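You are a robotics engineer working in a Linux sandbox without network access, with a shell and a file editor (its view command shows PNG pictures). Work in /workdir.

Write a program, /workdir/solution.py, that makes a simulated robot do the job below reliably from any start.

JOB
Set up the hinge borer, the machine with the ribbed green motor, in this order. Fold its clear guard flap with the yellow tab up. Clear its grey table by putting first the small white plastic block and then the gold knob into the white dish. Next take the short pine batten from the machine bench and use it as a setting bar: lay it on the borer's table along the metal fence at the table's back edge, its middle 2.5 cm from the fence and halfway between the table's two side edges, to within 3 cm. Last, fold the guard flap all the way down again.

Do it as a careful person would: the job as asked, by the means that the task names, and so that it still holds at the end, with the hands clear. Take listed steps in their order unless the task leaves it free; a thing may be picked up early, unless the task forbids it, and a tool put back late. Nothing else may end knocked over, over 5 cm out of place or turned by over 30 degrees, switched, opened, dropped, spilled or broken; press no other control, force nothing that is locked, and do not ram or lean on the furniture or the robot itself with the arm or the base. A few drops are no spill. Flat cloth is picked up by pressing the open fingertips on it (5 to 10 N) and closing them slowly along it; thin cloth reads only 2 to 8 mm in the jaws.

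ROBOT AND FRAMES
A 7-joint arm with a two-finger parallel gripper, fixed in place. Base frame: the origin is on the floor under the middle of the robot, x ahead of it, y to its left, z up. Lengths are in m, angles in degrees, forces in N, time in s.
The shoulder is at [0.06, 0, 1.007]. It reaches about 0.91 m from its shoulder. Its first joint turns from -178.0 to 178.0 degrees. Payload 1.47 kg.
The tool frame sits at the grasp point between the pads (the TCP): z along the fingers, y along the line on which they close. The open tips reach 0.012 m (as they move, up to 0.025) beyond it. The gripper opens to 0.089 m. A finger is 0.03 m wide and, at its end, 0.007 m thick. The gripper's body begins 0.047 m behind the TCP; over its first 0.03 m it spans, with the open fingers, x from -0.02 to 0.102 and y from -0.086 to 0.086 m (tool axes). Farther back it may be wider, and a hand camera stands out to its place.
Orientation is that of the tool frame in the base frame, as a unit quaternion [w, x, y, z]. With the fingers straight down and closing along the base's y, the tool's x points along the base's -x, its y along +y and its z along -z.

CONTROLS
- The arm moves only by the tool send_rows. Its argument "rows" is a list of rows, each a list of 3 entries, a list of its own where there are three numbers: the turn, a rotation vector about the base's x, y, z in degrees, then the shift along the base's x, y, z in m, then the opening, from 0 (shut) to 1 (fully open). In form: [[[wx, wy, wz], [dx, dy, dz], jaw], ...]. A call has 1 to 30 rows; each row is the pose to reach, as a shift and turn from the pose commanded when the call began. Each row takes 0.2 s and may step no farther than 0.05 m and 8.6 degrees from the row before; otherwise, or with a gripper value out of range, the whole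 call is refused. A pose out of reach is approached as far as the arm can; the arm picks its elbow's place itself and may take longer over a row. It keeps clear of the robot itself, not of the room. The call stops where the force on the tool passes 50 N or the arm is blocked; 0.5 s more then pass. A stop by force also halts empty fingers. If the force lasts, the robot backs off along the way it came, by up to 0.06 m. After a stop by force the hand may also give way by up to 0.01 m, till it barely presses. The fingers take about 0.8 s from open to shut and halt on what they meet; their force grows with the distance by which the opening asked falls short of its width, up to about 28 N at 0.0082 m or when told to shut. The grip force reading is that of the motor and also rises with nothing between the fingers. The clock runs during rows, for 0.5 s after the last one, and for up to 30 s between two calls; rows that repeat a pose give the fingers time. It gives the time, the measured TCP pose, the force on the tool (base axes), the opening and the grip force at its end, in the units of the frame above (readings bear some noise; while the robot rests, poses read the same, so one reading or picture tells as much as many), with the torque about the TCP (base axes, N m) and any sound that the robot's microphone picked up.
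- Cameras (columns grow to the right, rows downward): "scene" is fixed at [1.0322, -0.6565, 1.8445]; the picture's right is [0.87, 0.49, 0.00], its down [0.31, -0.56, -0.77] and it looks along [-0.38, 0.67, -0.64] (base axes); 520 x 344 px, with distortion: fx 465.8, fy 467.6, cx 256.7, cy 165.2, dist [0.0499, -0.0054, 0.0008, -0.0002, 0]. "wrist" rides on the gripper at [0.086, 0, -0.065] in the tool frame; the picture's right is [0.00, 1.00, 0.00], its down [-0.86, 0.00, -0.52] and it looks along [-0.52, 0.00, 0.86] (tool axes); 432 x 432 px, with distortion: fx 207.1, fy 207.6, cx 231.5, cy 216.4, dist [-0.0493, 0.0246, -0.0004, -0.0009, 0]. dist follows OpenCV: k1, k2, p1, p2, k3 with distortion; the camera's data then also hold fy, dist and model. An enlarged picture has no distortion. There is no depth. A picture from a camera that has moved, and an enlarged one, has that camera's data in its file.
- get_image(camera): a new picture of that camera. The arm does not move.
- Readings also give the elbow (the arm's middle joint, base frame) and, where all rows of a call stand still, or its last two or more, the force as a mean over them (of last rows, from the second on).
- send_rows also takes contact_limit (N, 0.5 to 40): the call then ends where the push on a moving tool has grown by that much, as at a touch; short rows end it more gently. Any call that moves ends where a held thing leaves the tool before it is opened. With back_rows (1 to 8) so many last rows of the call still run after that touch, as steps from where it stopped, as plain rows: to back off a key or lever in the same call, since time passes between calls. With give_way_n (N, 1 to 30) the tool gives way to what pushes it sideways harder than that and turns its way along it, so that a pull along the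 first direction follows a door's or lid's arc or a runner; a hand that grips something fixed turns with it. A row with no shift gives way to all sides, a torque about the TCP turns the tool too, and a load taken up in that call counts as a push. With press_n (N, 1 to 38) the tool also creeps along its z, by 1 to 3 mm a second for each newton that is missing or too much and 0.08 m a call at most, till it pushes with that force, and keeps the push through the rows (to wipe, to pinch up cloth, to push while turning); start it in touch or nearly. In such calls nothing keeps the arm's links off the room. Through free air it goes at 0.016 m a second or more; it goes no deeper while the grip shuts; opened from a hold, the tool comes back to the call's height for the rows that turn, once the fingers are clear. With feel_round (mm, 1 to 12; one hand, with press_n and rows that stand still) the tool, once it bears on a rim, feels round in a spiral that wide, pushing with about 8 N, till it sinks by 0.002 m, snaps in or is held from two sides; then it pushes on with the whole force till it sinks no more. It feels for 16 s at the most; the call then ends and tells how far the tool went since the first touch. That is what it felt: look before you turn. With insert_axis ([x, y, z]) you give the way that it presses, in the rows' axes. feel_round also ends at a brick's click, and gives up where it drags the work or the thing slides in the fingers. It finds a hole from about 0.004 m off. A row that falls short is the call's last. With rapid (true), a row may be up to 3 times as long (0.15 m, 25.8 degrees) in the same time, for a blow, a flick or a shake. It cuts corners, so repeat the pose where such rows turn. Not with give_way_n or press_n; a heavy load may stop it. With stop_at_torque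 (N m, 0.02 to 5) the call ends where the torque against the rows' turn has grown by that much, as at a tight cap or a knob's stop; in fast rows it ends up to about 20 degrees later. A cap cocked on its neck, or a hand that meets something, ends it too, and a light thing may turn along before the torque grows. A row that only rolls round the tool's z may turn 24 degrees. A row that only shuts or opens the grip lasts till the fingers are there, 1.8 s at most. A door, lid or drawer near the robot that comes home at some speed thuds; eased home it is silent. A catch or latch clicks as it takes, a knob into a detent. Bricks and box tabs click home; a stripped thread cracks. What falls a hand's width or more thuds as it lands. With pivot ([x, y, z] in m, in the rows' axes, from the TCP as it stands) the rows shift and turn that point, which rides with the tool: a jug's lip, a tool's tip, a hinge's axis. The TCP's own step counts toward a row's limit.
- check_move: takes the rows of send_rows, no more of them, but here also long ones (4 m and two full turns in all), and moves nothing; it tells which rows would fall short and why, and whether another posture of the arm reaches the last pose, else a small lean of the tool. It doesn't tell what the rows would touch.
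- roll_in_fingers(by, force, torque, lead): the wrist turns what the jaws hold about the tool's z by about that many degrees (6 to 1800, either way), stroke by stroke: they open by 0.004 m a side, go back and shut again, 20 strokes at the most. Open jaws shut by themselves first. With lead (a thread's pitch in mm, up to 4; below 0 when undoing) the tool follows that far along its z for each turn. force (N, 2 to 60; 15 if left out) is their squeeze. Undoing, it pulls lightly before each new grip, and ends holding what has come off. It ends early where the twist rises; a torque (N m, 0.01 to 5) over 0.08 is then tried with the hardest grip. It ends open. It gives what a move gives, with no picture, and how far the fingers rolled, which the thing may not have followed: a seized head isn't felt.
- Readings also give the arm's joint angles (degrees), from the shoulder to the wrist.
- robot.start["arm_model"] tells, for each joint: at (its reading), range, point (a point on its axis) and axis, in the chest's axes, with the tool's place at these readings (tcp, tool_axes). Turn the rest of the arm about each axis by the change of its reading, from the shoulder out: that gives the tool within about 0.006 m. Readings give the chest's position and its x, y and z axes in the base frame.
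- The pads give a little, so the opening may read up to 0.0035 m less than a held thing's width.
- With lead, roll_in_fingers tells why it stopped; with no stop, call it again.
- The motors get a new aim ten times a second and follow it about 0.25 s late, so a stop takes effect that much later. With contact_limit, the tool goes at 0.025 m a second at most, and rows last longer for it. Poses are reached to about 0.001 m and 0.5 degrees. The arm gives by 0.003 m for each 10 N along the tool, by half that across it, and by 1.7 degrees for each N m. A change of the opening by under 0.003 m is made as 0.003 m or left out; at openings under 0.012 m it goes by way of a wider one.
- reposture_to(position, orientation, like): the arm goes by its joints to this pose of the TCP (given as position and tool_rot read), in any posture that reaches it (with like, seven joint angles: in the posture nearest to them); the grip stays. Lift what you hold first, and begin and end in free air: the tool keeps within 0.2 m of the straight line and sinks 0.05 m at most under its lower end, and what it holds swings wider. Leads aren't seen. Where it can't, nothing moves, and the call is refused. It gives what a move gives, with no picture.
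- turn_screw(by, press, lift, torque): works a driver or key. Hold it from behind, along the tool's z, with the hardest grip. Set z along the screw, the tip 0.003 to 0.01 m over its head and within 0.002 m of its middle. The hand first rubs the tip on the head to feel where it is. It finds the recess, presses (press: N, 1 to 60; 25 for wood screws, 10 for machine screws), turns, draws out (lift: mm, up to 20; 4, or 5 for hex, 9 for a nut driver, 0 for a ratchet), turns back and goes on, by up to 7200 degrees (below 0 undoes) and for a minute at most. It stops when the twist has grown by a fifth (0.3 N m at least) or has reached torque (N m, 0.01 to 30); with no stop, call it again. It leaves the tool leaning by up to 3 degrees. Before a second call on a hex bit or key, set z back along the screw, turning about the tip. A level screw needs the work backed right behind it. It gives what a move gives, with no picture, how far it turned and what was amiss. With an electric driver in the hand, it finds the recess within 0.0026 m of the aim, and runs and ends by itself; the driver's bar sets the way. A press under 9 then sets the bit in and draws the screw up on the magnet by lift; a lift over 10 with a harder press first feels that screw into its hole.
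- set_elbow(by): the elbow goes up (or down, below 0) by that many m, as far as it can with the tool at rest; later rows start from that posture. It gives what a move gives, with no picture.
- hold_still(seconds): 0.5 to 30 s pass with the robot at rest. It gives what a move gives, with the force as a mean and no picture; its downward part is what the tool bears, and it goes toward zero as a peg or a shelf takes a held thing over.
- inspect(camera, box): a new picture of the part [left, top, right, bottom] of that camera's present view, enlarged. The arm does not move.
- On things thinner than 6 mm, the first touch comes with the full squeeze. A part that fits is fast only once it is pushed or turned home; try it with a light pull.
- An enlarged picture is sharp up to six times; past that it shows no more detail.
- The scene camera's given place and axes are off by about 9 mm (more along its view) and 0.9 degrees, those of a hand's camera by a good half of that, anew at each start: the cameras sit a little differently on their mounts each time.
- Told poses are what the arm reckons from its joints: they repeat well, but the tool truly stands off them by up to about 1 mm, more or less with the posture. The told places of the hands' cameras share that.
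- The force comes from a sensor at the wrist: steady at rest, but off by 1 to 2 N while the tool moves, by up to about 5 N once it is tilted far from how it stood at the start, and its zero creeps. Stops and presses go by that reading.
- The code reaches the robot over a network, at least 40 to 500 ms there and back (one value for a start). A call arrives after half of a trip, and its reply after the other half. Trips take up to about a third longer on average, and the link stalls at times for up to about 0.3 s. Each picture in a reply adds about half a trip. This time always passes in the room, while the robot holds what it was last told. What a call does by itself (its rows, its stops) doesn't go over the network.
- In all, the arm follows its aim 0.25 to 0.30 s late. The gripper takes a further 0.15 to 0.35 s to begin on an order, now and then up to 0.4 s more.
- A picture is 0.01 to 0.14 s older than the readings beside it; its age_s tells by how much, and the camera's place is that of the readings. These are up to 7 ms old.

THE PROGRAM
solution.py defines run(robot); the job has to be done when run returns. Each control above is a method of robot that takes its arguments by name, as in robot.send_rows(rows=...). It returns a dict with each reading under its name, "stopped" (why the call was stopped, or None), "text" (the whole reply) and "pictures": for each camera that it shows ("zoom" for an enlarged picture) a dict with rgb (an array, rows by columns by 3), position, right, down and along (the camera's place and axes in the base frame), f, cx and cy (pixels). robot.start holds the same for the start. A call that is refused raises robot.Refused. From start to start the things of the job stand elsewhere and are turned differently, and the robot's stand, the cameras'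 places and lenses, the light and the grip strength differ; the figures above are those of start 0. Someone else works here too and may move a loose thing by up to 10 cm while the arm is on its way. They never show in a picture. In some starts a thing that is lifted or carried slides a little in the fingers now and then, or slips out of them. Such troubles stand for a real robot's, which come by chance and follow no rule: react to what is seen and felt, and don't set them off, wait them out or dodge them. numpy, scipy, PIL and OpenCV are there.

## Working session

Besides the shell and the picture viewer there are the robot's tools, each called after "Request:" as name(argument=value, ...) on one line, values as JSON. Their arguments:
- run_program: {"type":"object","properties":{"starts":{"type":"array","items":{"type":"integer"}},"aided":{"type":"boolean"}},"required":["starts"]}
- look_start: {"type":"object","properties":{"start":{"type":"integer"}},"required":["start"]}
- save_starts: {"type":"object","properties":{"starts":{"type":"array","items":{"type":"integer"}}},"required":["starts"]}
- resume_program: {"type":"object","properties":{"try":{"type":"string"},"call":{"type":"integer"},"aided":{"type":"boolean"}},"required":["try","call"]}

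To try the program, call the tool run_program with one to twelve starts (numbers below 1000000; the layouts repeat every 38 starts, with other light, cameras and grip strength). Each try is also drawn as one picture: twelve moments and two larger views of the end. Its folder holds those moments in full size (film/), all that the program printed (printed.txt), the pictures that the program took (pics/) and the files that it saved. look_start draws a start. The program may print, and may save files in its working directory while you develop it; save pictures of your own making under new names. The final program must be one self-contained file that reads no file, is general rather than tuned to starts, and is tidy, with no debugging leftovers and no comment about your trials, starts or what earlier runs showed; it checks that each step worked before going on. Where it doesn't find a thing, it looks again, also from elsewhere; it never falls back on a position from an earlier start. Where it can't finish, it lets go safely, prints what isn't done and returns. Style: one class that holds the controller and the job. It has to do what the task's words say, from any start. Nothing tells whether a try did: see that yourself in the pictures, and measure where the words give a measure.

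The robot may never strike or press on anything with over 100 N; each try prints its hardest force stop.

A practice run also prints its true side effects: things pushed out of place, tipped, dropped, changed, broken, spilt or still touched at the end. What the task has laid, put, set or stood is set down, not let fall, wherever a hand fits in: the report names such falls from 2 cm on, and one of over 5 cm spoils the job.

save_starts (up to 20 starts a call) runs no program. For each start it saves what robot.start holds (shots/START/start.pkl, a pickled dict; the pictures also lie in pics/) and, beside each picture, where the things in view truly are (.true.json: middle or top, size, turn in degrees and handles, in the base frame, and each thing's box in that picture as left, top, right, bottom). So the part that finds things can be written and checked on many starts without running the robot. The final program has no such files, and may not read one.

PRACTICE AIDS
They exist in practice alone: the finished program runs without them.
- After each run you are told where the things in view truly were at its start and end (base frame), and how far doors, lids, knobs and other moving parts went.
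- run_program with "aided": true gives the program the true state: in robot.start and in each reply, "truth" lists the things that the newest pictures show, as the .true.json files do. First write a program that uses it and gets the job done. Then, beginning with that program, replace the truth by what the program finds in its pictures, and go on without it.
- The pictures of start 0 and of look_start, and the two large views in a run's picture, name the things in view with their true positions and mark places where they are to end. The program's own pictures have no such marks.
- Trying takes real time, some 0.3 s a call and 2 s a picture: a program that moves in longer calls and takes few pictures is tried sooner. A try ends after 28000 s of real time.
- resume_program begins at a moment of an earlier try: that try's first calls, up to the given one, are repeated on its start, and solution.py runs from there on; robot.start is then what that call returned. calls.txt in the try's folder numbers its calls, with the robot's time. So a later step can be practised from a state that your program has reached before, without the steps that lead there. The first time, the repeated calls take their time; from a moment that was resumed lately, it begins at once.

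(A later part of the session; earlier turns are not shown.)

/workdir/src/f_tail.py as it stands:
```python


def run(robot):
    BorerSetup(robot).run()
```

```bash
cd /workdir; ls; wc -l src/*; cat dev/mk.sh; cat src/a_head.py
```

```text
__pycache__
dev
pics
runs
shots
solution.py
src
start0
  222 src/a_head.py
  209 src/b_see.py
  301 src/c_motion.py
  316 src/d_view.py
  526 src/e_job.py
    4 src/f_tail.py
 1578 total
# usage: mk.sh [final]
cd /workdir
body() { cat src/a_head.py; echo; echo; cat src/b_see.py; echo; echo; cat src/c_motion.py; echo; cat src/d_view.py; echo; cat src/e_job.py; }
if [ "$1" = final ]; then (body; cat src/f_tail.py) > solution.py; else (body; cat dev/dbg.py dev/log.py $1) > solution.py; fi
python3 -m py_compile solution.py && wc -l solution.py
"""Set up the hinge borer: guard up, clear the table, lay the setting bar, guard down.

All planning is done in the borer's frame: x points from the operator to the fence, y runs
along the fence to the left, z is the height over the floor, and the spindle stands at y = 0.
Where that frame lies, and where the loose things are, is found in the pictures.
"""
from itertools import product
from types import SimpleNamespace

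import cv2
import numpy as np
from scipy.optimize import least_squares
from scipy.spatial import ConvexHull
from scipy.spatial.transform import Rotation

# ---- The workshop, as boxes (x0, x1, y0, y1, z0, z1) in the borer's frame ----
BENCH_Z, TABLE_Z, FENCE_X = 0.88, 0.94, 0.100
FIXTURES = {
    "bench": (-0.258, 0.47, -2.0, 0.423, 0.70, BENCH_Z),
    "table": (-0.177, FENCE_X, -0.29, 0.29, 0.925, TABLE_Z),
    "foot": (-0.165, 0.36, -0.28, 0.28, 0.88, 0.925),
    "fence": (FENCE_X, 0.128, -0.29, 0.29, TABLE_Z, 0.965),
    "stop": (0.046, FENCE_X, 0.200, 0.225, 0.942, 0.965),
    "head": (0.018, 0.20, -0.069, 0.069, 1.093, 1.18),
    "cutter": (0.0605, 0.0955, -0.0175, 0.0175, 1.018, 1.035),
    "shank": (0.072, 0.084, -0.006, 0.006, 1.035, 1.065),
    "chuck": (0.0605, 0.0955, -0.0175, 0.0175, 1.065, 1.095),
    "motor": (0.020, 0.14, -0.06, 0.06, 1.18, 1.40),
    "columns": (0.20, 0.32, -0.15, 0.15, 0.925, 1.52),
    "hood": (0.135, 0.26, 0.01, 0.17, 0.925, 1.035),
    "switch box": (0.143, 0.23, -0.277, -0.163, 0.925, 1.082),
    "switch": (0.115, 0.143, -0.22, -0.19, 0.99, 1.02),
    "feed lever": (-0.06, 0.28, -0.19, -0.12, 1.42, 1.65),
    "black case": (-0.225, -0.04, 0.29, 0.41, 0.88, 0.976),
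    "drill foot": (-0.09, 0.30, -0.75, -0.51, 0.88, 0.916),
    "drill table": (-0.057, 0.16, -0.81, -0.46, 1.028, 1.05),
    "drill fence": (0.045, 0.125, -0.81, -0.46, 1.05, 1.09),
    "drill quill": (0.0, 0.32, -0.68, -0.58, 1.05, 1.32),
    "drill guard": (-0.10, 0.02, -0.70, -0.56, 1.23, 1.29),
    "drill head": (-0.05, 0.45, -0.73, -0.54, 1.31, 1.60),
    "wall": (0.46, 0.60, -2.0, 1.0, 0.0, 2.5),
    "side wall": (-1.5, 0.60, 0.50, 0.70, 0.0, 2.5),
}
HINGE = np.array([0.012, 0.0, 1.105])       # the guard turns about y through this point
GUARD_UP = 100.0
GUARD_PARTS = {"guard": (0.010, 0.014, -0.06, 0.06, 1.047, 1.105),      # as it hangs down
               "tab": (-0.009, 0.031, -0.025, 0.025, 1.047, 1.055)}
FLAP = (0.0105, 0.0135, -0.0595, 0.0595, 1.050, 1.105)
TAB_FRONT = (-0.009, 0.011, -0.025, 0.025, 1.047, 1.055)
TAB_GRIP = np.array([-0.002, 0.0, 1.051])
SIZES = {"block": (0.020, 0.042, 0.020), "knob": (0.026, 0.026, 0.025),
         "dish": (0.110, 0.110, 0.024), "batten": (0.290, 0.034, 0.028)}
SMALL = ("block", "knob")
DISH_FLOOR = BENCH_Z + 0.008
TOPS = ("table", "bench")
LEAST_GAP = 0.002
RELEASE = 0.012
BATTEN_GOAL = np.array([FENCE_X - 0.025, 0.0])

# ---- The robot ----
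FULL_OPEN = 0.089
CAMERA_PLACE = np.array([0.086, 0.0, -0.065])
MOUNT_PLAY = np.array([0.01] * 3 + [0.005] * 3)   # how far the hand camera may be turned and shifted
SIGHT = 19.0                                # the middle of the hand camera's free view, off the fingers' line
# Spheres (link, x, y, z, radius) round the arm as it stands straight up, in the chest's axes.
ARM_SPHERES = np.array([
    (1, 0.06, 0.075, 0.0, 0.055), (1, 0.06, 0.07, 0.09, 0.055), (1, 0.06, 0.0, 0.12, 0.05),
    (1, 0.06, 0.0, 0.19, 0.05), (2, 0.1125, 0.01, 0.293, 0.055), (3, 0.1125, -0.07, 0.293, 0.052),
    (3, 0.075, -0.07, 0.345, 0.05), (3, 0.04, -0.06, 0.39, 0.05), (3, 0.035, 0.0, 0.40, 0.048),
    (3, 0.035, 0.0, 0.45, 0.045), (4, 0.035, -0.005, 0.495, 0.045), (4, 0.035, -0.055, 0.54, 0.04),
    (4, 0.035, -0.065, 0.59, 0.04), (4, 0.035, -0.06, 0.6355, 0.045), (5, 0.035, 0.0, 0.6355, 0.047),
    (5, 0.0, 0.0, 0.635, 0.047), (5, -0.041, 0.0, 0.625, 0.047), (5, -0.015, 0.0, 0.675, 0.042),
    (5, -0.041, 0.0, 0.68, 0.04)])
# Spheres (x, y, z, radius) round the arm's column and the camera mast, in the chest's axes.
COLUMN_SPHERES = np.array([(0.06, 0.0, z, 0.068) for z in (0.0, -0.07, -0.14, -0.21)])
MAST_SPHERES = np.array([(-0.10, 0.18, z, 0.05) for z in np.arange(-0.25, 0.42, 0.05)]
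                        + [(-0.08, 0.17, 0.47, 0.11)])
# The hand's rigid parts in the tool frame: centre, half size, turn about y.
HAND_PARTS = [((0.0, 0.0, -0.0585), (0.024, 0.051, 0.0115), 0), ((0.0, 0.0, -0.0925), (0.031, 0.051, 0.0225), 0),
              ((0.0, 0.0, -0.1325), (0.037, 0.047, 0.0175), 0),
              ((0.0, -0.008, -0.165), (0.037, 0.045, 0.015), 0), ((-0.044, 0.0, -0.098), (0.011, 0.018, 0.018), 0),
              ((0.091, 0.0, -0.083), (0.012, 0.012, 0.012), -31), ((0.058, 0.0, -0.106), (0.027, 0.005, 0.005), -33)]
AHEAD, LEFT, UP = np.eye(3)


def turn(axis, degrees):
    """Rotation matrix about the axis 'x', 'y' or 'z'."""
    return Rotation.from_euler(axis, degrees, degrees=True).as_matrix()


def aim(heading, pitch, roll=0.0):
    """Tool axes: fingers `pitch` off straight down towards `heading`; camera ahead at roll 0."""
    return turn("z", heading) @ turn("y", -pitch) @ np.diag([1.0, -1.0, -1.0]) @ turn("z", roll)


def unit(vectors):
    return vectors / (np.linalg.norm(vectors, axis=-1, keepdims=True) + 1e-12)


def box(bounds):
    """Centre, axes and half size of an upright box."""
    low, high = np.array(bounds[::2]), np.array(bounds[1::2])
    return (low + high) / 2, np.eye(3), (high - low) / 2


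def stack(boxes):
    return tuple(np.array(part, float) for part in zip(*boxes))


def point_gaps(points, boxes):
    """Distances from points (..., 3) to each of the stacked boxes: (..., boxes)."""
    centres, axes, halves = boxes
    local = points.reshape(-1, 3) @ axes.transpose(1, 0, 2).reshape(3, -1)
    local = local.reshape(points.shape[:-1] + centres.shape) - np.einsum("bi,bij->bj", centres, axes)
    return np.linalg.norm(np.maximum(np.abs(local) - halves, 0.0), axis=-1)


def box_gaps(a, b):
    """Widest separating gap between the boxes of two stacks, pair by pair; below 0 they overlap."""
    (centre_a, axes_a, half_a), (centre_b, axes_b, half_b) = a, b
    r = axes_a.transpose(0, 2, 1) @ axes_b
    t = np.einsum("ki,kij->kj", centre_b - centre_a, axes_a)
    s, n1, n2 = np.abs(r), [1, 2, 0], [2, 0, 1]
    face_a = np.abs(t) - half_a - np.einsum("kij,kj->ki", s, half_b)
    face_b = np.abs(np.einsum("ki,kij->kj", t, r)) - half_b - np.einsum("ki,kij->kj", half_a, s)
    edge = (np.abs(t[:, n2, None] * r[:, n1] - t[:, n1, None] * r[:, n2])
            - half_a[:, n1, None] * s[:, n2] - half_a[:, n2, None] * s[:, n1]
            - half_b[:, None, n1] * s[:, :, n2] - half_b[:, None, n2] * s[:, :, n1])
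    edge = np.where(s < 0.999, edge / np.sqrt(np.maximum(1 - r * r, 1e-3)), -1.0)
    return np.maximum(np.maximum(face_a.max(1), face_b.max(1)), edge.max((1, 2)))


def sample_path(path, step=0.01, degrees=5.0):
    """Positions and axes along straight legs through the poses of a path, both ends included."""
    places, axes = [np.asarray(path[0][0], float)[None]], [path[0][1][None]]
    for (p0, r0), (p1, r1) in zip(path, path[1:]):
        swing = Rotation.from_matrix(r1 @ r0.T).as_rotvec()
        count = np.ceil(max(np.linalg.norm(np.subtract(p1, p0)) / step, np.degrees(np.linalg.norm(swing)) / degrees, 1))
        share = np.arange(1, count + 1)[:, None] / count
        places.append(p0 + share * np.subtract(p1, p0))
        axes.append(Rotation.from_rotvec(share * swing).as_matrix() @ r0)
    return np.concatenate(places), np.concatenate(axes)


def corners(shape):
    centre, axes, half = shape
    return centre + (np.array(list(product((-1, 1), repeat=3))) * half) @ axes.T


def moved(pose, shift):
    return pose[0] + shift, pose[1]


def half_height(name, axes):
    return np.abs(axes[2]) @ SIZES[name] / 2


def levelled(axes):
    """The axes of a box after it has dropped onto its nearest face."""
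    upright = axes[:, np.argmax(np.abs(axes[2]))]
    return Rotation.align_vectors([UP], [upright * np.sign(upright[2])])[0].as_matrix() @ axes


def heading_of(axes):
    return np.degrees(np.arctan2(axes[1, 0], axes[0, 0]))


def heading_to(start, goal):
    return np.degrees(np.arctan2(goal[1] - start[1], goal[0] - start[0]))


def is_hidden(eye, points, boxes):
    """Which of the points have one of the stacked boxes between them and the eye."""
    centres, axes, halves = boxes
    start = np.einsum("bi,bij->bj", eye - centres, axes)
    rays = ((points - eye) @ axes.transpose(1, 0, 2).reshape(3, -1)).reshape(len(points), -1, 3)
    pace = 1 / np.where(np.abs(rays) < 1e-9, 1e-9, rays)
    enter, leave = (-start * pace - halves * np.abs(pace)).max(2), (-start * pace + halves * np.abs(pace)).min(2)
    return ((enter < leave) & (enter > 0) & (enter < 1)).any(1)


def wrap(degrees, period=360):
    return (degrees + period / 2) % period - period / 2


def tightness(gap):
    """The cost of passing an obstacle by this gap."""
    return 3.0 * (1 - min(gap, 0.015) / 0.015) ** 2


def top_at(point, margin=0.0):
    """The height of the top under a point, or None within `margin` of an edge or off the bench."""
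    for name in TOPS:
        x0, x1, y0, y1, _, z = FIXTURES[name]
        inside = min(point[0] - x0, point[1] - y0, y1 - point[1])
        if inside > 0 and point[0] < x1:
            return z if inside >= margin else None
    return None


def tip_reach(width):
    """How far the fingertips stand beyond the TCP at this opening."""
    return np.sqrt(0.055 ** 2 - (width / 2 - 0.008) ** 2) - 0.0295


def hand_boxes(width):
    """The hand at this opening, as boxes in the tool frame."""
    boxes = [(centre, turn("y", angle), half) for centre, half, angle in HAND_PARTS]
    tip, y = tip_reach(width), width / 2
    knuckle = np.array([np.interp(width, (0, 0.049, 0.089), values)
                        for values in ((0.046, 0.067, 0.080), (-0.040, -0.050, -0.068))])
    link = knuckle - (y + 0.011, tip - 0.043)
    middle = knuckle - link / 2
    for side in (1, -1):
        boxes += [((0, side * (y + 0.0035), tip - 0.02), np.eye(3), (0.015, 0.0035, 0.02)),
                  ((0, side * (y + 0.010), tip - 0.022), np.eye(3), (0.009, 0.004, 0.016)),
                  ((0, side * (y + 0.010), tip - 0.046), np.eye(3), (0.015, 0.009, 0.009)),
                  ((0, side * middle[0], middle[1]), turn("x", side * np.degrees(np.arctan2(link[1], link[0]))),
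                   (0.009, np.linalg.norm(link) / 2 + 0.004, 0.007))]
    return boxes
```

```bash
cd /workdir; cat src/b_see.py
```

```text
def edges_of(vertices, spacing):
    """Samples along the edges of a convex body: rows of a point and its two faces' normals."""
    hull, rows = ConvexHull(vertices), []
    for facet, (ends, others) in enumerate(zip(hull.simplices, hull.neighbors)):
        for k, other in enumerate(others):
            one, two = hull.equations[[facet, other], :3]
            if facet < other and one @ two < 0.999:
                start, end = hull.points[np.delete(ends, k)]
                count = max(1, round(np.linalg.norm(end - start) / spacing))
                rows += [(start + (end - start) * (i + 0.5) / count, one, two) for i in range(count)]
    return np.array(rows)


def lathe(profile, sides):
    """The corners of a round body, from its (radius, height) profile."""
    return np.array([turn("z", 360 * k / sides) @ (radius, 0, height) for radius, height in profile for k in range(sides)])


def read_picture(picture):
    """A picture as a view without distortion, in the channels lightness, warmth and greenness."""
    lens = np.array([[picture["f"], 0, picture["cx"]], [0, picture.get("fy", picture["f"]), picture["cy"]], [0, 0, 1]])
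    rgb = cv2.GaussianBlur(np.asarray(picture["rgb"], np.float32), (0, 0), 0.6)
    maps = cv2.initUndistortRectifyMap(lens, np.array(picture.get("dist", [0.0] * 5)), None, lens, rgb.shape[1::-1], cv2.CV_32FC1)
    rgb = cv2.remap(rgb, *maps, cv2.INTER_CUBIC, borderMode=cv2.BORDER_REPLICATE)
    image = np.log(np.maximum(rgb, 0) + 12) @ np.float32([[1 / 3, 1, -0.5], [1 / 3, 0, 1], [1 / 3, -1, -0.5]])
    tints, white = image[::4, ::4, 1:][rgb[::4, ::4].mean(2) > 60], np.zeros(2)
    for radius in (0.25, 0.15, 0.1, 0.1):
        near = np.linalg.norm(tints - white, axis=1) < radius
        white = np.median(tints[near], axis=0) if near.any() else white
    image[..., 1:] -= white
    axes = Rotation.from_matrix(np.transpose([picture["right"], picture["down"], picture["along"]])).as_matrix()
    return SimpleNamespace(image=image, focal=lens.diagonal()[:2], middle=lens[:2, 2], size=np.array(rgb.shape[1::-1]),
                           told=(np.array(picture["position"]), axes))


def project(view, points):
    """Pixels and depths of points."""
    local = (points - view.eye) @ view.axes
    return local[..., :2] / np.maximum(local[..., 2:], 1e-3) * view.focal + view.middle, local[..., 2]


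def colours_at(view, pixels):
    flat = np.resize(np.float32(pixels), (pixels.size // 2000 + 1, 1000, 2))
    found = cv2.remap(view.image, flat, None, cv2.INTER_LINEAR, borderMode=cv2.BORDER_REPLICATE)
    return found.reshape(-1, 3)[:pixels.size // 2].reshape(*pixels.shape[:-1], 3)


def depth_map(view, boxes):
    """How far each fourth pixel sees before it meets one of the boxes."""
    pixels = np.stack(np.meshgrid(*(np.arange(1.5, side, 4) for side in view.size)), -1)
    rays = np.float32(np.dstack([(pixels - view.middle) / view.focal, np.ones(pixels.shape[:2])]) @ view.axes.T)
    depths = np.full(pixels.shape[:2], 9.0, np.float32)
    for centre, turned, half in boxes:
        pace = 1 / (np.tensordot(turned.T, rays, (1, 2)) + 1e-12)
        middle, span = ((centre - view.eye) @ turned)[:, None, None] * pace, half[:, None, None] * np.abs(pace)
        enter, leave = (middle - span).max(0), (middle + span).min(0)
        depths = np.where((enter < leave) & (enter > 0) & (enter < depths), enter, depths)
    return np.float32(depths)


def in_sight(view, pixels, depths):
    """Which projected points lie in the picture with nothing known before them."""
    cells = np.clip(pixels / 4, 0, np.array(view.depths.shape[::-1]) - 1).astype(int)
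    return (((pixels > 3) & (pixels < view.size - 4)).all(-1) & (depths > 0.02)
            & (depths < view.depths[cells[..., 1], cells[..., 0]]))


def contour(view, edges, places, axes, creases):
    """A body's outline in a view, for each of its poses, as far as it is in sight.

    Gives, sample by sample: which pose and sample it is, its point, its pixel and depth,
    and the way out of the body in the picture.
    """
    points, one, two = edges.transpose(1, 0, 2)
    eyes = np.einsum("ni,nij->nj", view.eye - places, axes)
    facing = [eyes @ normals.T > (points * normals).sum(1) for normals in (one, two)]
    pose, sample = np.nonzero(facing[0] | facing[1] if creases else facing[0] ^ facing[1])
    spots = np.einsum("kij,kj->ki", axes[pose], points[sample]) + places[pose]
    pixels, depths = project(view, spots)
    seen = in_sight(view, pixels, depths)
    pose, sample = pose[seen], sample[seen]
    outward = np.cross(np.cross(one, two)[sample], points[sample] - eyes[pose])
    outward *= np.sign((outward * (one + two)[sample]).sum(1, keepdims=True))
    outward = unit(np.einsum("kij,kj->ki", axes[pose], outward) @ view.axes[:, :2])
    return pose, sample, spots[seen], pixels[seen], depths[seen], outward


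def shown_share(name, view, centre, axes):
    """How much of a thing's outline is in sight."""
    whole = SimpleNamespace(**{**vars(view), "middle": view.middle + 5000, "size": view.size + 10000, "depths": np.full((1, 1), 9.0)})
    seen, possible = (len(contour(each, OUTLINES[name], centre[None], axes[None], False)[0]) for each in (view, whole))
    return seen / max(possible, 1)


def climb(score, start, steps, rounds):
    """The best point near a start, by ever finer grids; also gives its score."""
    grid = np.array(sorted(product((0, -1, 1, -2, 2), repeat=len(start)), key=np.linalg.norm))
    for shrink in 0.5 ** np.arange(rounds):
        trials = start + grid * steps * shrink
        scores = score(trials)
        start = trials[np.argmax(scores)]
    return start, scores.max()


def colour_fit(colours, kind):
    """From -1 to 1: how well colours suit a kind of surface."""
    low, high = np.array(TINTS[kind]).T
    return np.clip(np.minimum(colours[..., 1:] - low, high - colours[..., 1:]).min(-1) / 0.07, -1, 1)


def may_show(name, view, pixels, depths):
    """A quick test of where a thing's middle could be: its tint is there, and a small thing has sharp edges round it."""
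    spread = np.array([(0, 0), *(turn("z", angle)[:2, 0] for angle in range(0, 360, 45))]) * view.focal * 0.007
    colours = colours_at(view, pixels[:, None] + spread / np.maximum(depths, 0.05)[:, None, None])
    suited = (colour_fit(colours, LOOKS[name][0]) > 0).mean(1) > 0.5
    if name != "block":
        return suited
    wider = colours_at(view, pixels[:, None] + 2.6 * spread / np.maximum(depths, 0.05)[:, None, None])
    return suited & (np.ptp(np.hstack([colours, wider])[..., 0], axis=1) > 0.12)


def outline_support(name, views, places, axes, blur, stride):
    """How well the views show a thing's outline at each pose: summed support and sample count, side by side."""
    edges, (kind, contrast, faint, softness) = OUTLINES[name][::stride], LOOKS[name]
    outward = edges[:, 1] + edges[:, 2]
    sides = np.argmax(np.hstack([outward[:, :2], -outward[:, :2]]) * np.tile(np.ptp(edges[:, 0, :2], axis=0), 2) ** 2, 1)
    sums, counts = np.zeros((2, 4 * len(places)))
    for view in views:
        pose, sample, _, pixels, depths, normals = contour(view, edges, places, axes, contrast is None)
        normals *= np.maximum(1.0, max(blur, softness) * view.focal[0] / depths)[:, None]
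        colours = colours_at(view, pixels[:, None] + np.array([[-3], [-1], [1], [3]]) * normals[:, None])
        jumps = colours[:, :-1] - colours[:, 1:]
        jumps = np.linalg.norm(jumps, axis=2) if contrast is None else np.maximum(jumps @ contrast, 0.0)
        sharp = np.maximum(jumps[:, 1] - (jumps[:, 0] + jumps[:, 2]) * (0.2 if blur else 0.5), 0.0) / (jumps[:, 1] + faint)
        cells = 4 * pose + sides[sample]
        sums += np.bincount(cells, sharp * (colour_fit(colours[:, 1], kind) + 1) / 2, len(sums))
        counts += np.bincount(cells, minlength=len(sums))
    return sums.reshape(-1, 4), counts.reshape(-1, 4)


def hole_support(views, places, axes, blur):
    """From 0 to 1: how well the views show the three dark screw holes in the block's slanted face."""
    sums, counts = np.zeros((2, len(places)))
    ring = 0.006 * np.array([(0, 0, 0), LEFT, -LEFT, np.cross(SLANT, LEFT), np.cross(LEFT, SLANT)])
    points = places[:, None, None] + np.einsum("nij,hkj->nhki", axes, HOLES[:, None] + ring)
    for view in views:
        pixels, depths = project(view, points)
        seen = in_sight(view, pixels, depths).all(2) & ((unit(view.eye - places) * (axes @ SLANT)).sum(1) > 0.3)[:, None]
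        lightness = colours_at(view, pixels)[..., 0]
        darker = np.maximum(np.sort(lightness[..., 1:], axis=2)[..., 1 if blur else 0] - lightness[..., 0], 0.0)
        sums += (seen * darker / (darker + 0.1)).sum(1)
        counts += seen.sum(1)
    return sums / (counts + 1)


def outline_fit(name, views, places, axes, blur=0.0, stride=1, unseen=0.133):
    """From 0 up: how well all four sides of a thing, and the block's holes, show at each pose.

    A side that is out of sight counts as `unseen`.
    """
    sums, counts = outline_support(name, views, places, axes, blur, stride)
    fit = np.exp(np.log((sums + 1.5 * unseen) / (counts + 1.5)).mean(1))
    return fit * (1 + 1.5 * hole_support(views, places, axes, blur)) if name == "block" else fit


# Where the hand camera surveys the bench from: (target, side, rolls).
OUTLOOKS = [((-0.02, -0.40, 0.89), 0, (180,)), ((-0.02, -0.05, TABLE_Z), 0, (180,)),
            ((0.0, 0.10, TABLE_Z), -20, (0,)), ((0.0, -0.15, TABLE_Z), 20, (0,))]
# Where each thing is looked for first: (middle, radius).
HAUNTS = {"dish": ((0.0, -0.25, BENCH_Z), 0.65), "batten": ((0.0, -0.25, BENCH_Z), 0.65),
          "block": ((0.0, 0.0, TABLE_Z), 0.29), "knob": ((0.0, 0.0, TABLE_Z), 0.29)}
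# Points by which the borer is first told from its surroundings: (colour, weight, points).
LANDMARKS = [("grey", 1.0, list(product(np.linspace(-0.165, 0.07, 5), np.linspace(-0.275, 0.275, 8), [TABLE_Z]))),
             ("pine", 1.0, list(product([-0.245], np.linspace(-0.8, 0.4, 13), [BENCH_Z]))),
             ("pine", 1.0, list(product([-0.192], np.linspace(-0.28, 0.28, 8), [TABLE_Z]))),
             ("pine", 1.0, list(product(np.linspace(-0.15, 0.09, 5), (-0.305, 0.305), [TABLE_Z]))),
             ("pine", 1.0, list(product(np.linspace(-0.15, 0.2, 6), (-0.36, -0.42), [BENCH_Z]))),
             ("grey", 0.7, list(product((-0.275, -0.33), np.linspace(-0.8, 0.4, 10), [BENCH_Z]))),
             ("grey", 0.7, list(product((-0.04, 0.03), (-0.55, -0.65, -0.75), [1.047]))),
             ("green", 1.5, list(product((0.05, 0.11), (-0.03, 0.03), (1.23, 1.28, 1.33))))]
# Sharp edges by which the borer's place and the hand camera's mounting are then measured.
BORER_EDGES = np.vstack([edges_of(corners(box(bounds)), spacing) for bounds, spacing in (
    (FIXTURES["table"], 0.012), (FIXTURES["fence"], 0.02), (FIXTURES["stop"], 0.01), (TAB_FRONT, 0.01))])
TABLE_EDGES = np.array([edge for edge in edges_of(corners(box(FIXTURES["table"])), 0.012) if edge[0, 0] < FENCE_X - 0.001])
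OUTLINES = {
    "block": edges_of([(x, y, z) for x, z in ((-0.01, -0.01), (0.01, -0.01), (0.01, 0.01), (0.004, 0.01), (-0.01, -0.004))
                       for y in (-0.021, 0.021)], 0.005),
    "knob": np.vstack([edges_of(lathe(profile, 16), 0.008) for profile in (
        ((0.0135, -0.0125), (0.0153, -0.010), (0.015, -0.007)), ((0.0055, 0.002), (0.0075, 0.0125)))]),
    "dish": edges_of(lathe(((0.032, -0.012), (0.056, 0.0105)), 32), 0.03),
    "batten": edges_of(corners((np.zeros(3), np.eye(3), np.array(SIZES["batten"]) / 2)), 0.011),
    "guard": edges_of(corners(box(FLAP)) - HINGE, 0.004)}
HOLES = np.array([(-0.003, y, 0.003) for y in (-0.012, 0.0, 0.012)])
SLANT = unit(UP - AHEAD)
# Ranges of warmth and greenness.
TINTS = {"pine": ((0.13, 1.3), (-0.2, 0.3)), "grey": ((-0.4, 0.13), (-0.2, 0.11)), "green": ((-0.9, 0.05), (0.10, 0.9)),
         "white": ((-0.4, 0.25), (-0.2, 0.12)), "gold": ((0.45, 4.0), (-0.05, 2.0))}
# A thing's tint, the channels in which it stands out (None: in any way), what counts as a faint edge,
# and half the width of its edges.
LOOKS = {"block": ("white", None, 0.04, 0.001), "knob": ("gold", (0, 1, 0), 0.15, 0.002),
         "dish": ("white", (0.3, -1, 0), 0.06, 0.002), "batten": ("pine", None, 0.06, 0.0012),
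         "guard": ("gold", (0, 1, 0), 0.15, 0.0015)}
# The least fit that confirms a thing where it is expected, and the least that finds it elsewhere.
FITS = {"block": (0.2, 0.42), "knob": (0.09, 0.24), "dish": (0.25, 0.35), "batten": (0.17, 0.26)}
# The ways in which a thing can lie: its axes, and the headings to try. The usual way comes first.
RESTS = {"block": [(np.eye(3), range(0, 360, 15)), (turn("y", 180), range(0, 360, 15)), (turn("x", 90), range(0, 360, 20))],
         "knob": [(np.eye(3), [0]), (turn("y", 180), [0]), (turn("y", 90), range(0, 360, 20))],
         "dish": [(np.eye(3), [0])],
         "batten": [(np.eye(3), range(0, 180, 3)), (turn("x", 90), range(0, 180, 3))]}
```

```bash
cd /workdir; cat src/c_motion.py
```

```text
class BorerSetup:
    """The controller and the job."""

    def __init__(self, robot):
        self.robot = robot
        self.reading = robot.start
        self.random = np.random.default_rng(0)
        self.origin, self.axes = np.zeros(3), np.eye(3)     # the borer's frame in the base frame
        self.width = FULL_OPEN                              # the opening last asked for
        self.guard = 0.0                                    # the guard's angle
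        self.things = {}                                    # name: (centre, axes) as last seen
        self.last_seen = {}                                 # name: where to look for it first
        self.misses = dict.fromkeys(SIZES, 0)               # name: looks that failed since it last moved
        self.held = None                                    # (name, centre, axes) in the tool frame
        self.mount = np.zeros(6)                            # the hand camera's mounting error
        self.margin = 0.0                                   # how far the borer's frame may be off
        self.read_arm_model()

    # ---------------------------------------------------------------- the arm's kinematics

    def read_arm_model(self):
        """Turn the told arm back to its zero posture."""
        model = self.robot.start["arm_model"]
        self.chest = np.array(self.robot.start["chest position"])
        self.limits = np.array(model["range"])
        rotation, shift = np.eye(3), np.zeros(3)
        self.joints = []
        for angle, point, axis in zip(model["at"], model["point"], model["axis"]):
            point, axis = rotation @ point + shift, unit(rotation @ axis)
            self.joints.append((point, axis, np.cross(np.eye(3), axis)))
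            back = Rotation.from_rotvec(-angle * axis, degrees=True).as_matrix()
            rotation, shift = back @ rotation, back @ (shift - point) + point
        self.zero_tool = (rotation @ model["tcp"] + shift,
                          Rotation.from_matrix(rotation @ np.transpose(model["tool_axes"])).as_matrix())

    def chain(self, postures):
        """Link frames, TCP poses and Jacobians of a batch of postures, in the borer's frame."""
        angles = np.radians(postures)[:, :, None, None]
        rotation = np.broadcast_to(self.axes.T, (len(postures), 3, 3))
        shift = np.broadcast_to((self.chest - self.origin) @ self.axes, (len(postures), 3))
        links, pivots, spins = [], [], []
        for k, (point, axis, skew) in enumerate(self.joints):
            pivots.append(rotation @ point + shift)
            spins.append(rotation @ axis)
            rotation = rotation @ (np.eye(3) + np.sin(angles[:, k]) * skew + (1 - np.cos(angles[:, k])) * (skew @ skew))
            shift = pivots[-1] - rotation @ point
            links.append((rotation, shift))
        places = rotation @ self.zero_tool[0] + shift
        spins = np.stack(spins, 1)
        jacobians = np.concatenate([np.cross(spins, places[:, None] - np.stack(pivots, 1)), spins], 2)
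        return links, places, rotation @ self.zero_tool[1], jacobians.transpose(0, 2, 1)

    def reach(self, postures, place, axes, rounds):
        """Move each posture to a tool pose by the least joint motion; also give the miss."""
        for done in range(rounds + 1):
            _, places, tools, jacobians = self.chain(postures)
            error = np.hstack([place - places, Rotation.from_matrix(axes @ tools.transpose(0, 2, 1)).as_rotvec()])
            if done == rounds:
                return postures, np.linalg.norm(error * (1, 1, 1, 0.2, 0.2, 0.2), axis=1)
            square = jacobians @ jacobians.transpose(0, 2, 1) + 2e-5 * np.eye(6)
            step = np.einsum("nij,ni->nj", jacobians, np.linalg.solve(square, error[..., None])[..., 0])
            step *= np.minimum(1.0, 0.5 / (np.abs(step).max(1, keepdims=True) + 1e-9))
            postures = postures + np.degrees(step)

    def follow(self, postures, path):
        """The postures that rows along a path lead to, and how much room the arm has on the way.

        The room is below 0 where the arm cannot go that way.
        """
        trail, alive = [], np.arange(len(postures))
        postures, room = postures.copy(), np.full(len(postures), 1.0)
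        for place, axes in zip(*sample_path(path, 0.025, 8.0)):
            if len(alive):
                moved, miss = self.reach(postures[alive], place, axes, 2)
                sound = (miss < 0.001) & (np.abs(moved - postures[alive]).max(1) < 25)
                room[alive] = np.minimum(room[alive], np.where(sound, self.arm_room(moved), -1.0))
                postures[alive] = moved
                alive = alive[room[alive] > 0]
            trail.append(postures.copy())
        return np.array(trail), room

    def plan_posture(self, path):
        """The best posture to begin a path in, with its cost; None if no posture gets through."""
        place, axes = path[0]
        bearing = heading_to(self.chest, self.origin + self.axes @ place)
        seeds = self.random.uniform((-80, -60, -100, 50, -170, -40, -170), (80, 50, 100, 150, 170, 140, 170), (90, 7))
        seeds[:, 0] += bearing
        seeds[:15] = self.posture + self.random.normal(0, 15, (15, 7))
        seeds[0] = self.posture
        postures, miss = self.reach(seeds, place, axes, 22)
        postures = wrap(postures[(miss < 0.001) & (np.abs(wrap(postures[:, 0] - bearing)) < 100)])
        if not len(postures):
            return None
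        trail, room = self.follow(postures, path)
        cost = (2.0 * (1 - np.minimum(room, 0.03) / 0.03) ** 2 + np.abs(postures - self.posture).sum(1) / 450
                + np.abs(trail[:, :, 2]).max(0) / 300 + np.abs(np.diff(trail, axis=0)).sum((0, 2)) / 1000)
        best = np.argmin(np.where(room > 0, cost, np.inf))
        return (postures[best], cost[best]) if room[best] > 0 else None

    # ---------------------------------------------------------------- clearances

    def obstacles(self, without=()):
        """Everything known to stand about, as named boxes."""
        boxes = {name: box(bounds + self.margin * np.array((-1, 1, -1, 1, 0, 0))) for name, bounds in FIXTURES.items()}
        swing = turn("y", self.guard)
        for name, bounds in GUARD_PARTS.items():
            centre, _, half = box(bounds)
            boxes[name] = (HINGE + swing @ (centre - HINGE), swing, half + self.margin)
        for name, (centre, axes) in self.things.items():
            if name == "dish":
                for k in range(12):
                    spoke = turn("z", 30 * k)
                    boxes[f"dish {k}"] = (centre + spoke @ (0.044, 0, 0.002), spoke @ turn("y", -40), (0.016, 0.014, 0.002))
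            else:
                boxes[name] = (centre, axes, np.array(SIZES[name]) * ((0.43, 0.43, 0.5) if name == "knob" else 0.5))
        return {name: shape for name, shape in boxes.items() if name.rstrip("0123456789 ") not in without}

    def hand_room(self, places, axes, width, load=None, close=(), without=()):
        """The least gap (0.03 at most) that the hand and its load keep, pose by pose.

        The hand is meant to come near the obstacles in `close`: gaps to them count tenfold.
        """
        parts = hand_boxes(width)
        if load:
            parts.append((load[1], load[2], np.array(SIZES[load[0]]) / 2))
            without = (*without, load[0])
        named = self.obstacles(without)
        world, (centres, turns, halves) = stack(named.values()), stack(parts)
        weights = np.array([10.0 if name.rstrip("0123456789 ") in close else 1.0 for name in named])
        world[2][weights > 1, :2] += 0.003
        centres = places[:, None] + np.einsum("nij,pj->npi", axes, centres)
        pose, part, other = np.nonzero(point_gaps(centres, world) < np.linalg.norm(halves, axis=1)[:, None] + 0.03)
        room = np.full(len(places), 0.03)
        if len(pose):
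            gaps = box_gaps((centres[pose, part], axes[pose] @ turns[part], halves[part]),
                            tuple(item[other] for item in world))
            np.minimum.at(room, pose, gaps * weights[other])
        return room

    def path_room(self, path, width, **options):
        return self.hand_room(*sample_path(path, 0.008, 4.0), width, **options).min()

    def arm_room(self, postures):
        """How far each posture keeps from the room, from the robot itself and from its limits."""
        links, places, tools, _ = self.chain(postures)
        spheres = np.stack([links[int(s[0])][0] @ s[1:4] + links[int(s[0])][1] for s in ARM_SPHERES]
                           + [places + tools @ p for p in ((0, 0, -0.1), (0.09, 0, -0.08), (0, 0, -0.02))], 1)
        radii = np.append(ARM_SPHERES[:, 4], (0.06, 0.025, 0.06))

        def apart(group, centres, sizes):
            span = np.linalg.norm(spheres[:, group, None] - centres, axis=-1)
            return (span - radii[group, None] - sizes).min((1, 2))

        def fixed(table):
            return (self.chest + table[:, :3] - self.origin) @ self.axes, table[:, 3]

        world = stack(self.obstacles(self.things).values())
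        rooms = [(point_gaps(spheres[:, 4:19], world).min(2) - radii[4:19]).min(1) - 0.012,
                 apart(slice(0, 22), *fixed(MAST_SPHERES)) - 0.01,
                 apart(slice(10, 22), *fixed(COLUMN_SPHERES)) - 0.01,
                 apart(slice(11, 22), spheres[:, None, :4], radii[:4]) - 0.005,
                 apart(slice(19, 22), spheres[:, None, 4:13], radii[4:13]) - 0.005,
                 (np.minimum(postures - self.limits[:, 0], self.limits[:, 1] - postures).min(1) - 6) * 0.0012,
                 np.minimum(postures[:, 3] - 33, 166 - postures[:, 3]) * 0.002]
        return np.min(rooms, axis=0)

    # ---------------------------------------------------------------- moving

    @property
    def posture(self):
        return np.array(self.reading["joint angles"], float)

    @property
    def shoulder(self):
        return (self.chest + self.joints[0][0] - self.origin) @ self.axes

    @property
    def pose(self):
        w, x, y, z = self.reading["tool_rot"]
        return ((np.array(self.reading["position"]) - self.origin) @ self.axes,
                self.axes.T @ Rotation.from_quat((x, y, z, w)).as_matrix())

    def glide(self, path, step=0.03, **options):
        """Run rows through the poses of a path; tell whether the tool got to its end."""
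        places, axes = sample_path([self.pose, *path], step, min(7.0, 2 + 250 * step))
        for first in range(1, len(places), 30):
            place, tool = self.pose
            shifts = (places[first:first + 30] - place) @ self.axes.T
            swings = Rotation.from_matrix(axes[first:first + 30] @ tool.T).as_rotvec(degrees=True) @ self.axes.T
            jaw = min(1.0, self.width / FULL_OPEN)
            self.reading = self.robot.send_rows(
                rows=[[swing.tolist(), shift.tolist(), jaw] for swing, shift in zip(swings, shifts)], **options)
            if self.reading["stopped"] or np.linalg.norm(self.pose[0] - places[first:first + 30][-1]) > 0.01:
                return False
        return True

    def set_jaws(self, width):
        """Open or shut the fingers where they stand; give the opening that they come to."""
        if width != self.width:
            self.width = width
            self.reading = self.robot.send_rows(rows=[[[0, 0, 0], [0, 0, 0], min(1.0, width / FULL_OPEN)]] * 3)
        return self.reading["opening"]

    @staticmethod
    def may_carry(places):
        """A load stays low and over the bench."""
        return places[:, 0].min() > FIXTURES["bench"][0] and places[:, 2].max() < 1.2

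    def swing_is_free(self, start, goal, hand_need, arm_need):
        """Whether the straight way in joint space between two postures is clear."""
        postures = np.linspace(start, goal, int(np.abs(goal - start).max() / 3) + 2)
        if self.arm_room(postures).min() < arm_need:
            return False
        _, places, axes, _ = self.chain(postures)
        if self.held and not self.may_carry(places):
            return False
        return self.path_room(list(zip(places, axes)), self.reading["opening"], load=self.held) >= hand_need

    def find_route(self, goal):
        """Postures that lead from the present one to the goal: two trees grown until they meet."""
        ends = np.array([self.posture, goal])
        _, places, axes, _ = self.chain(ends)
        needs = (min(0.022, self.hand_room(places, axes, self.reading["opening"], self.held).min() - 0.003),
                 min(0.012, self.arm_room(ends).min() - 0.006))
        route = list(ends) if self.swing_is_free(*ends, *needs) else None
        trees = [[[ends[0]]], [[ends[1]]]]
        for attempt in range(1500):
            if route:
                break
            grown, other = trees[attempt % 2], trees[1 - attempt % 2]
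            target = ends[0] + self.random.random() * (ends[1] - ends[0]) + self.random.normal(0, 20 + attempt / 20, 7)
            branch = min(grown, key=lambda way: np.linalg.norm(way[-1] - target))
            node = branch[-1] + (target - branch[-1]) * min(1.0, 30 / np.abs(target - branch[-1]).max())
            if self.swing_is_free(branch[-1], node, *needs):
                grown.append(branch + [node])
                facing = min(other, key=lambda way: np.linalg.norm(way[-1] - node))
                if self.swing_is_free(node, facing[-1], *needs):
                    route = (grown[-1] + facing[::-1])[::1 if attempt % 2 == 0 else -1]
        return route and self.straighten(self.straighten(route, needs)[::-1], needs)[::-1]

    def straighten(self, route, needs):
        """Cut the corners of a route of postures."""
        fine = np.vstack([route[:1], *(np.linspace(a, b, 5)[1:] for a, b in zip(route, route[1:]))])
        short, at = [fine[0]], 0
        while at < len(fine) - 1:
            at = next(k for k in range(len(fine) - 1, at, -1)
                      if k == at + 1 or self.swing_is_free(fine[at], fine[k], *needs))
            short.append(fine[at])
        return short

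    def travel(self, goal):
        """Go to a posture by the joints, in short steps that keep to the checked route."""
        for pace in (35, 30, 20, 12):
            route = self.find_route(goal)
            if route is None:
                return False
            steps = np.vstack([np.linspace(a, b, int(np.abs((b - a) * (1, 1, 1, 1, 1, 1, 0.5)).max() / pace) + 2)[1:]
                               for a, b in zip(route, route[1:])])
            _, places, axes, _ = self.chain(steps)
            for left, posture, place, tool in zip(range(len(steps))[::-1], steps, places, axes):
                x, y, z, w = Rotation.from_matrix(self.axes @ tool).as_quat().tolist()
                try:
                    self.reading = self.robot.reposture_to(position=(self.origin + self.axes @ place).tolist(),
                                                           orientation=[w, x, y, z], like=posture.tolist())
                except self.robot.Refused:
                    break
                if self.reading["stopped"] or (left and np.abs(self.posture - posture).max() > 8):
                    break
            else:
                return True
        return False

    def choose(self, options):
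        """The cheapest option that the arm can follow, as (path, posture, extra).

        Options are (cost, make); make() gives (more cost, path, extra), or None if it is blocked.
        """
        best, found = None, 0
        for cost, make in sorted(options, key=lambda option: option[0]):
            if found >= 6 or (best and cost + 0.4 > best[0]):
                break
            made = make()
            plan = made and self.plan_posture(made[1])
            if plan:
                found += 1
                if not best or cost + made[0] + plan[1] < best[0]:
                    best = (cost + made[0] + plan[1], made[1], plan[0], made[2])
        return best and best[1:]

    def can_glide(self, path, need=0.008):
        """Whether rows lead from here along a path with the arm well clear."""
        return self.follow(self.posture[None], [self.pose, *path])[1][0] > need

    def go_to_start(self, path, posture):
        """Bring the tool to a path's first pose, in a posture from which it can follow the path."""
        room = self.path_room([self.pose, path[0]], self.reading["opening"], load=self.held)
        ends = self.hand_room(*stack([self.pose, path[0]]), self.reading["opening"], self.held).min()
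        if room >= min(0.02, ends - 0.002) and self.can_glide(path, 0.02):
            return self.glide(path[:1])
        return self.travel(posture) and self.can_glide(path, 0.0)
```

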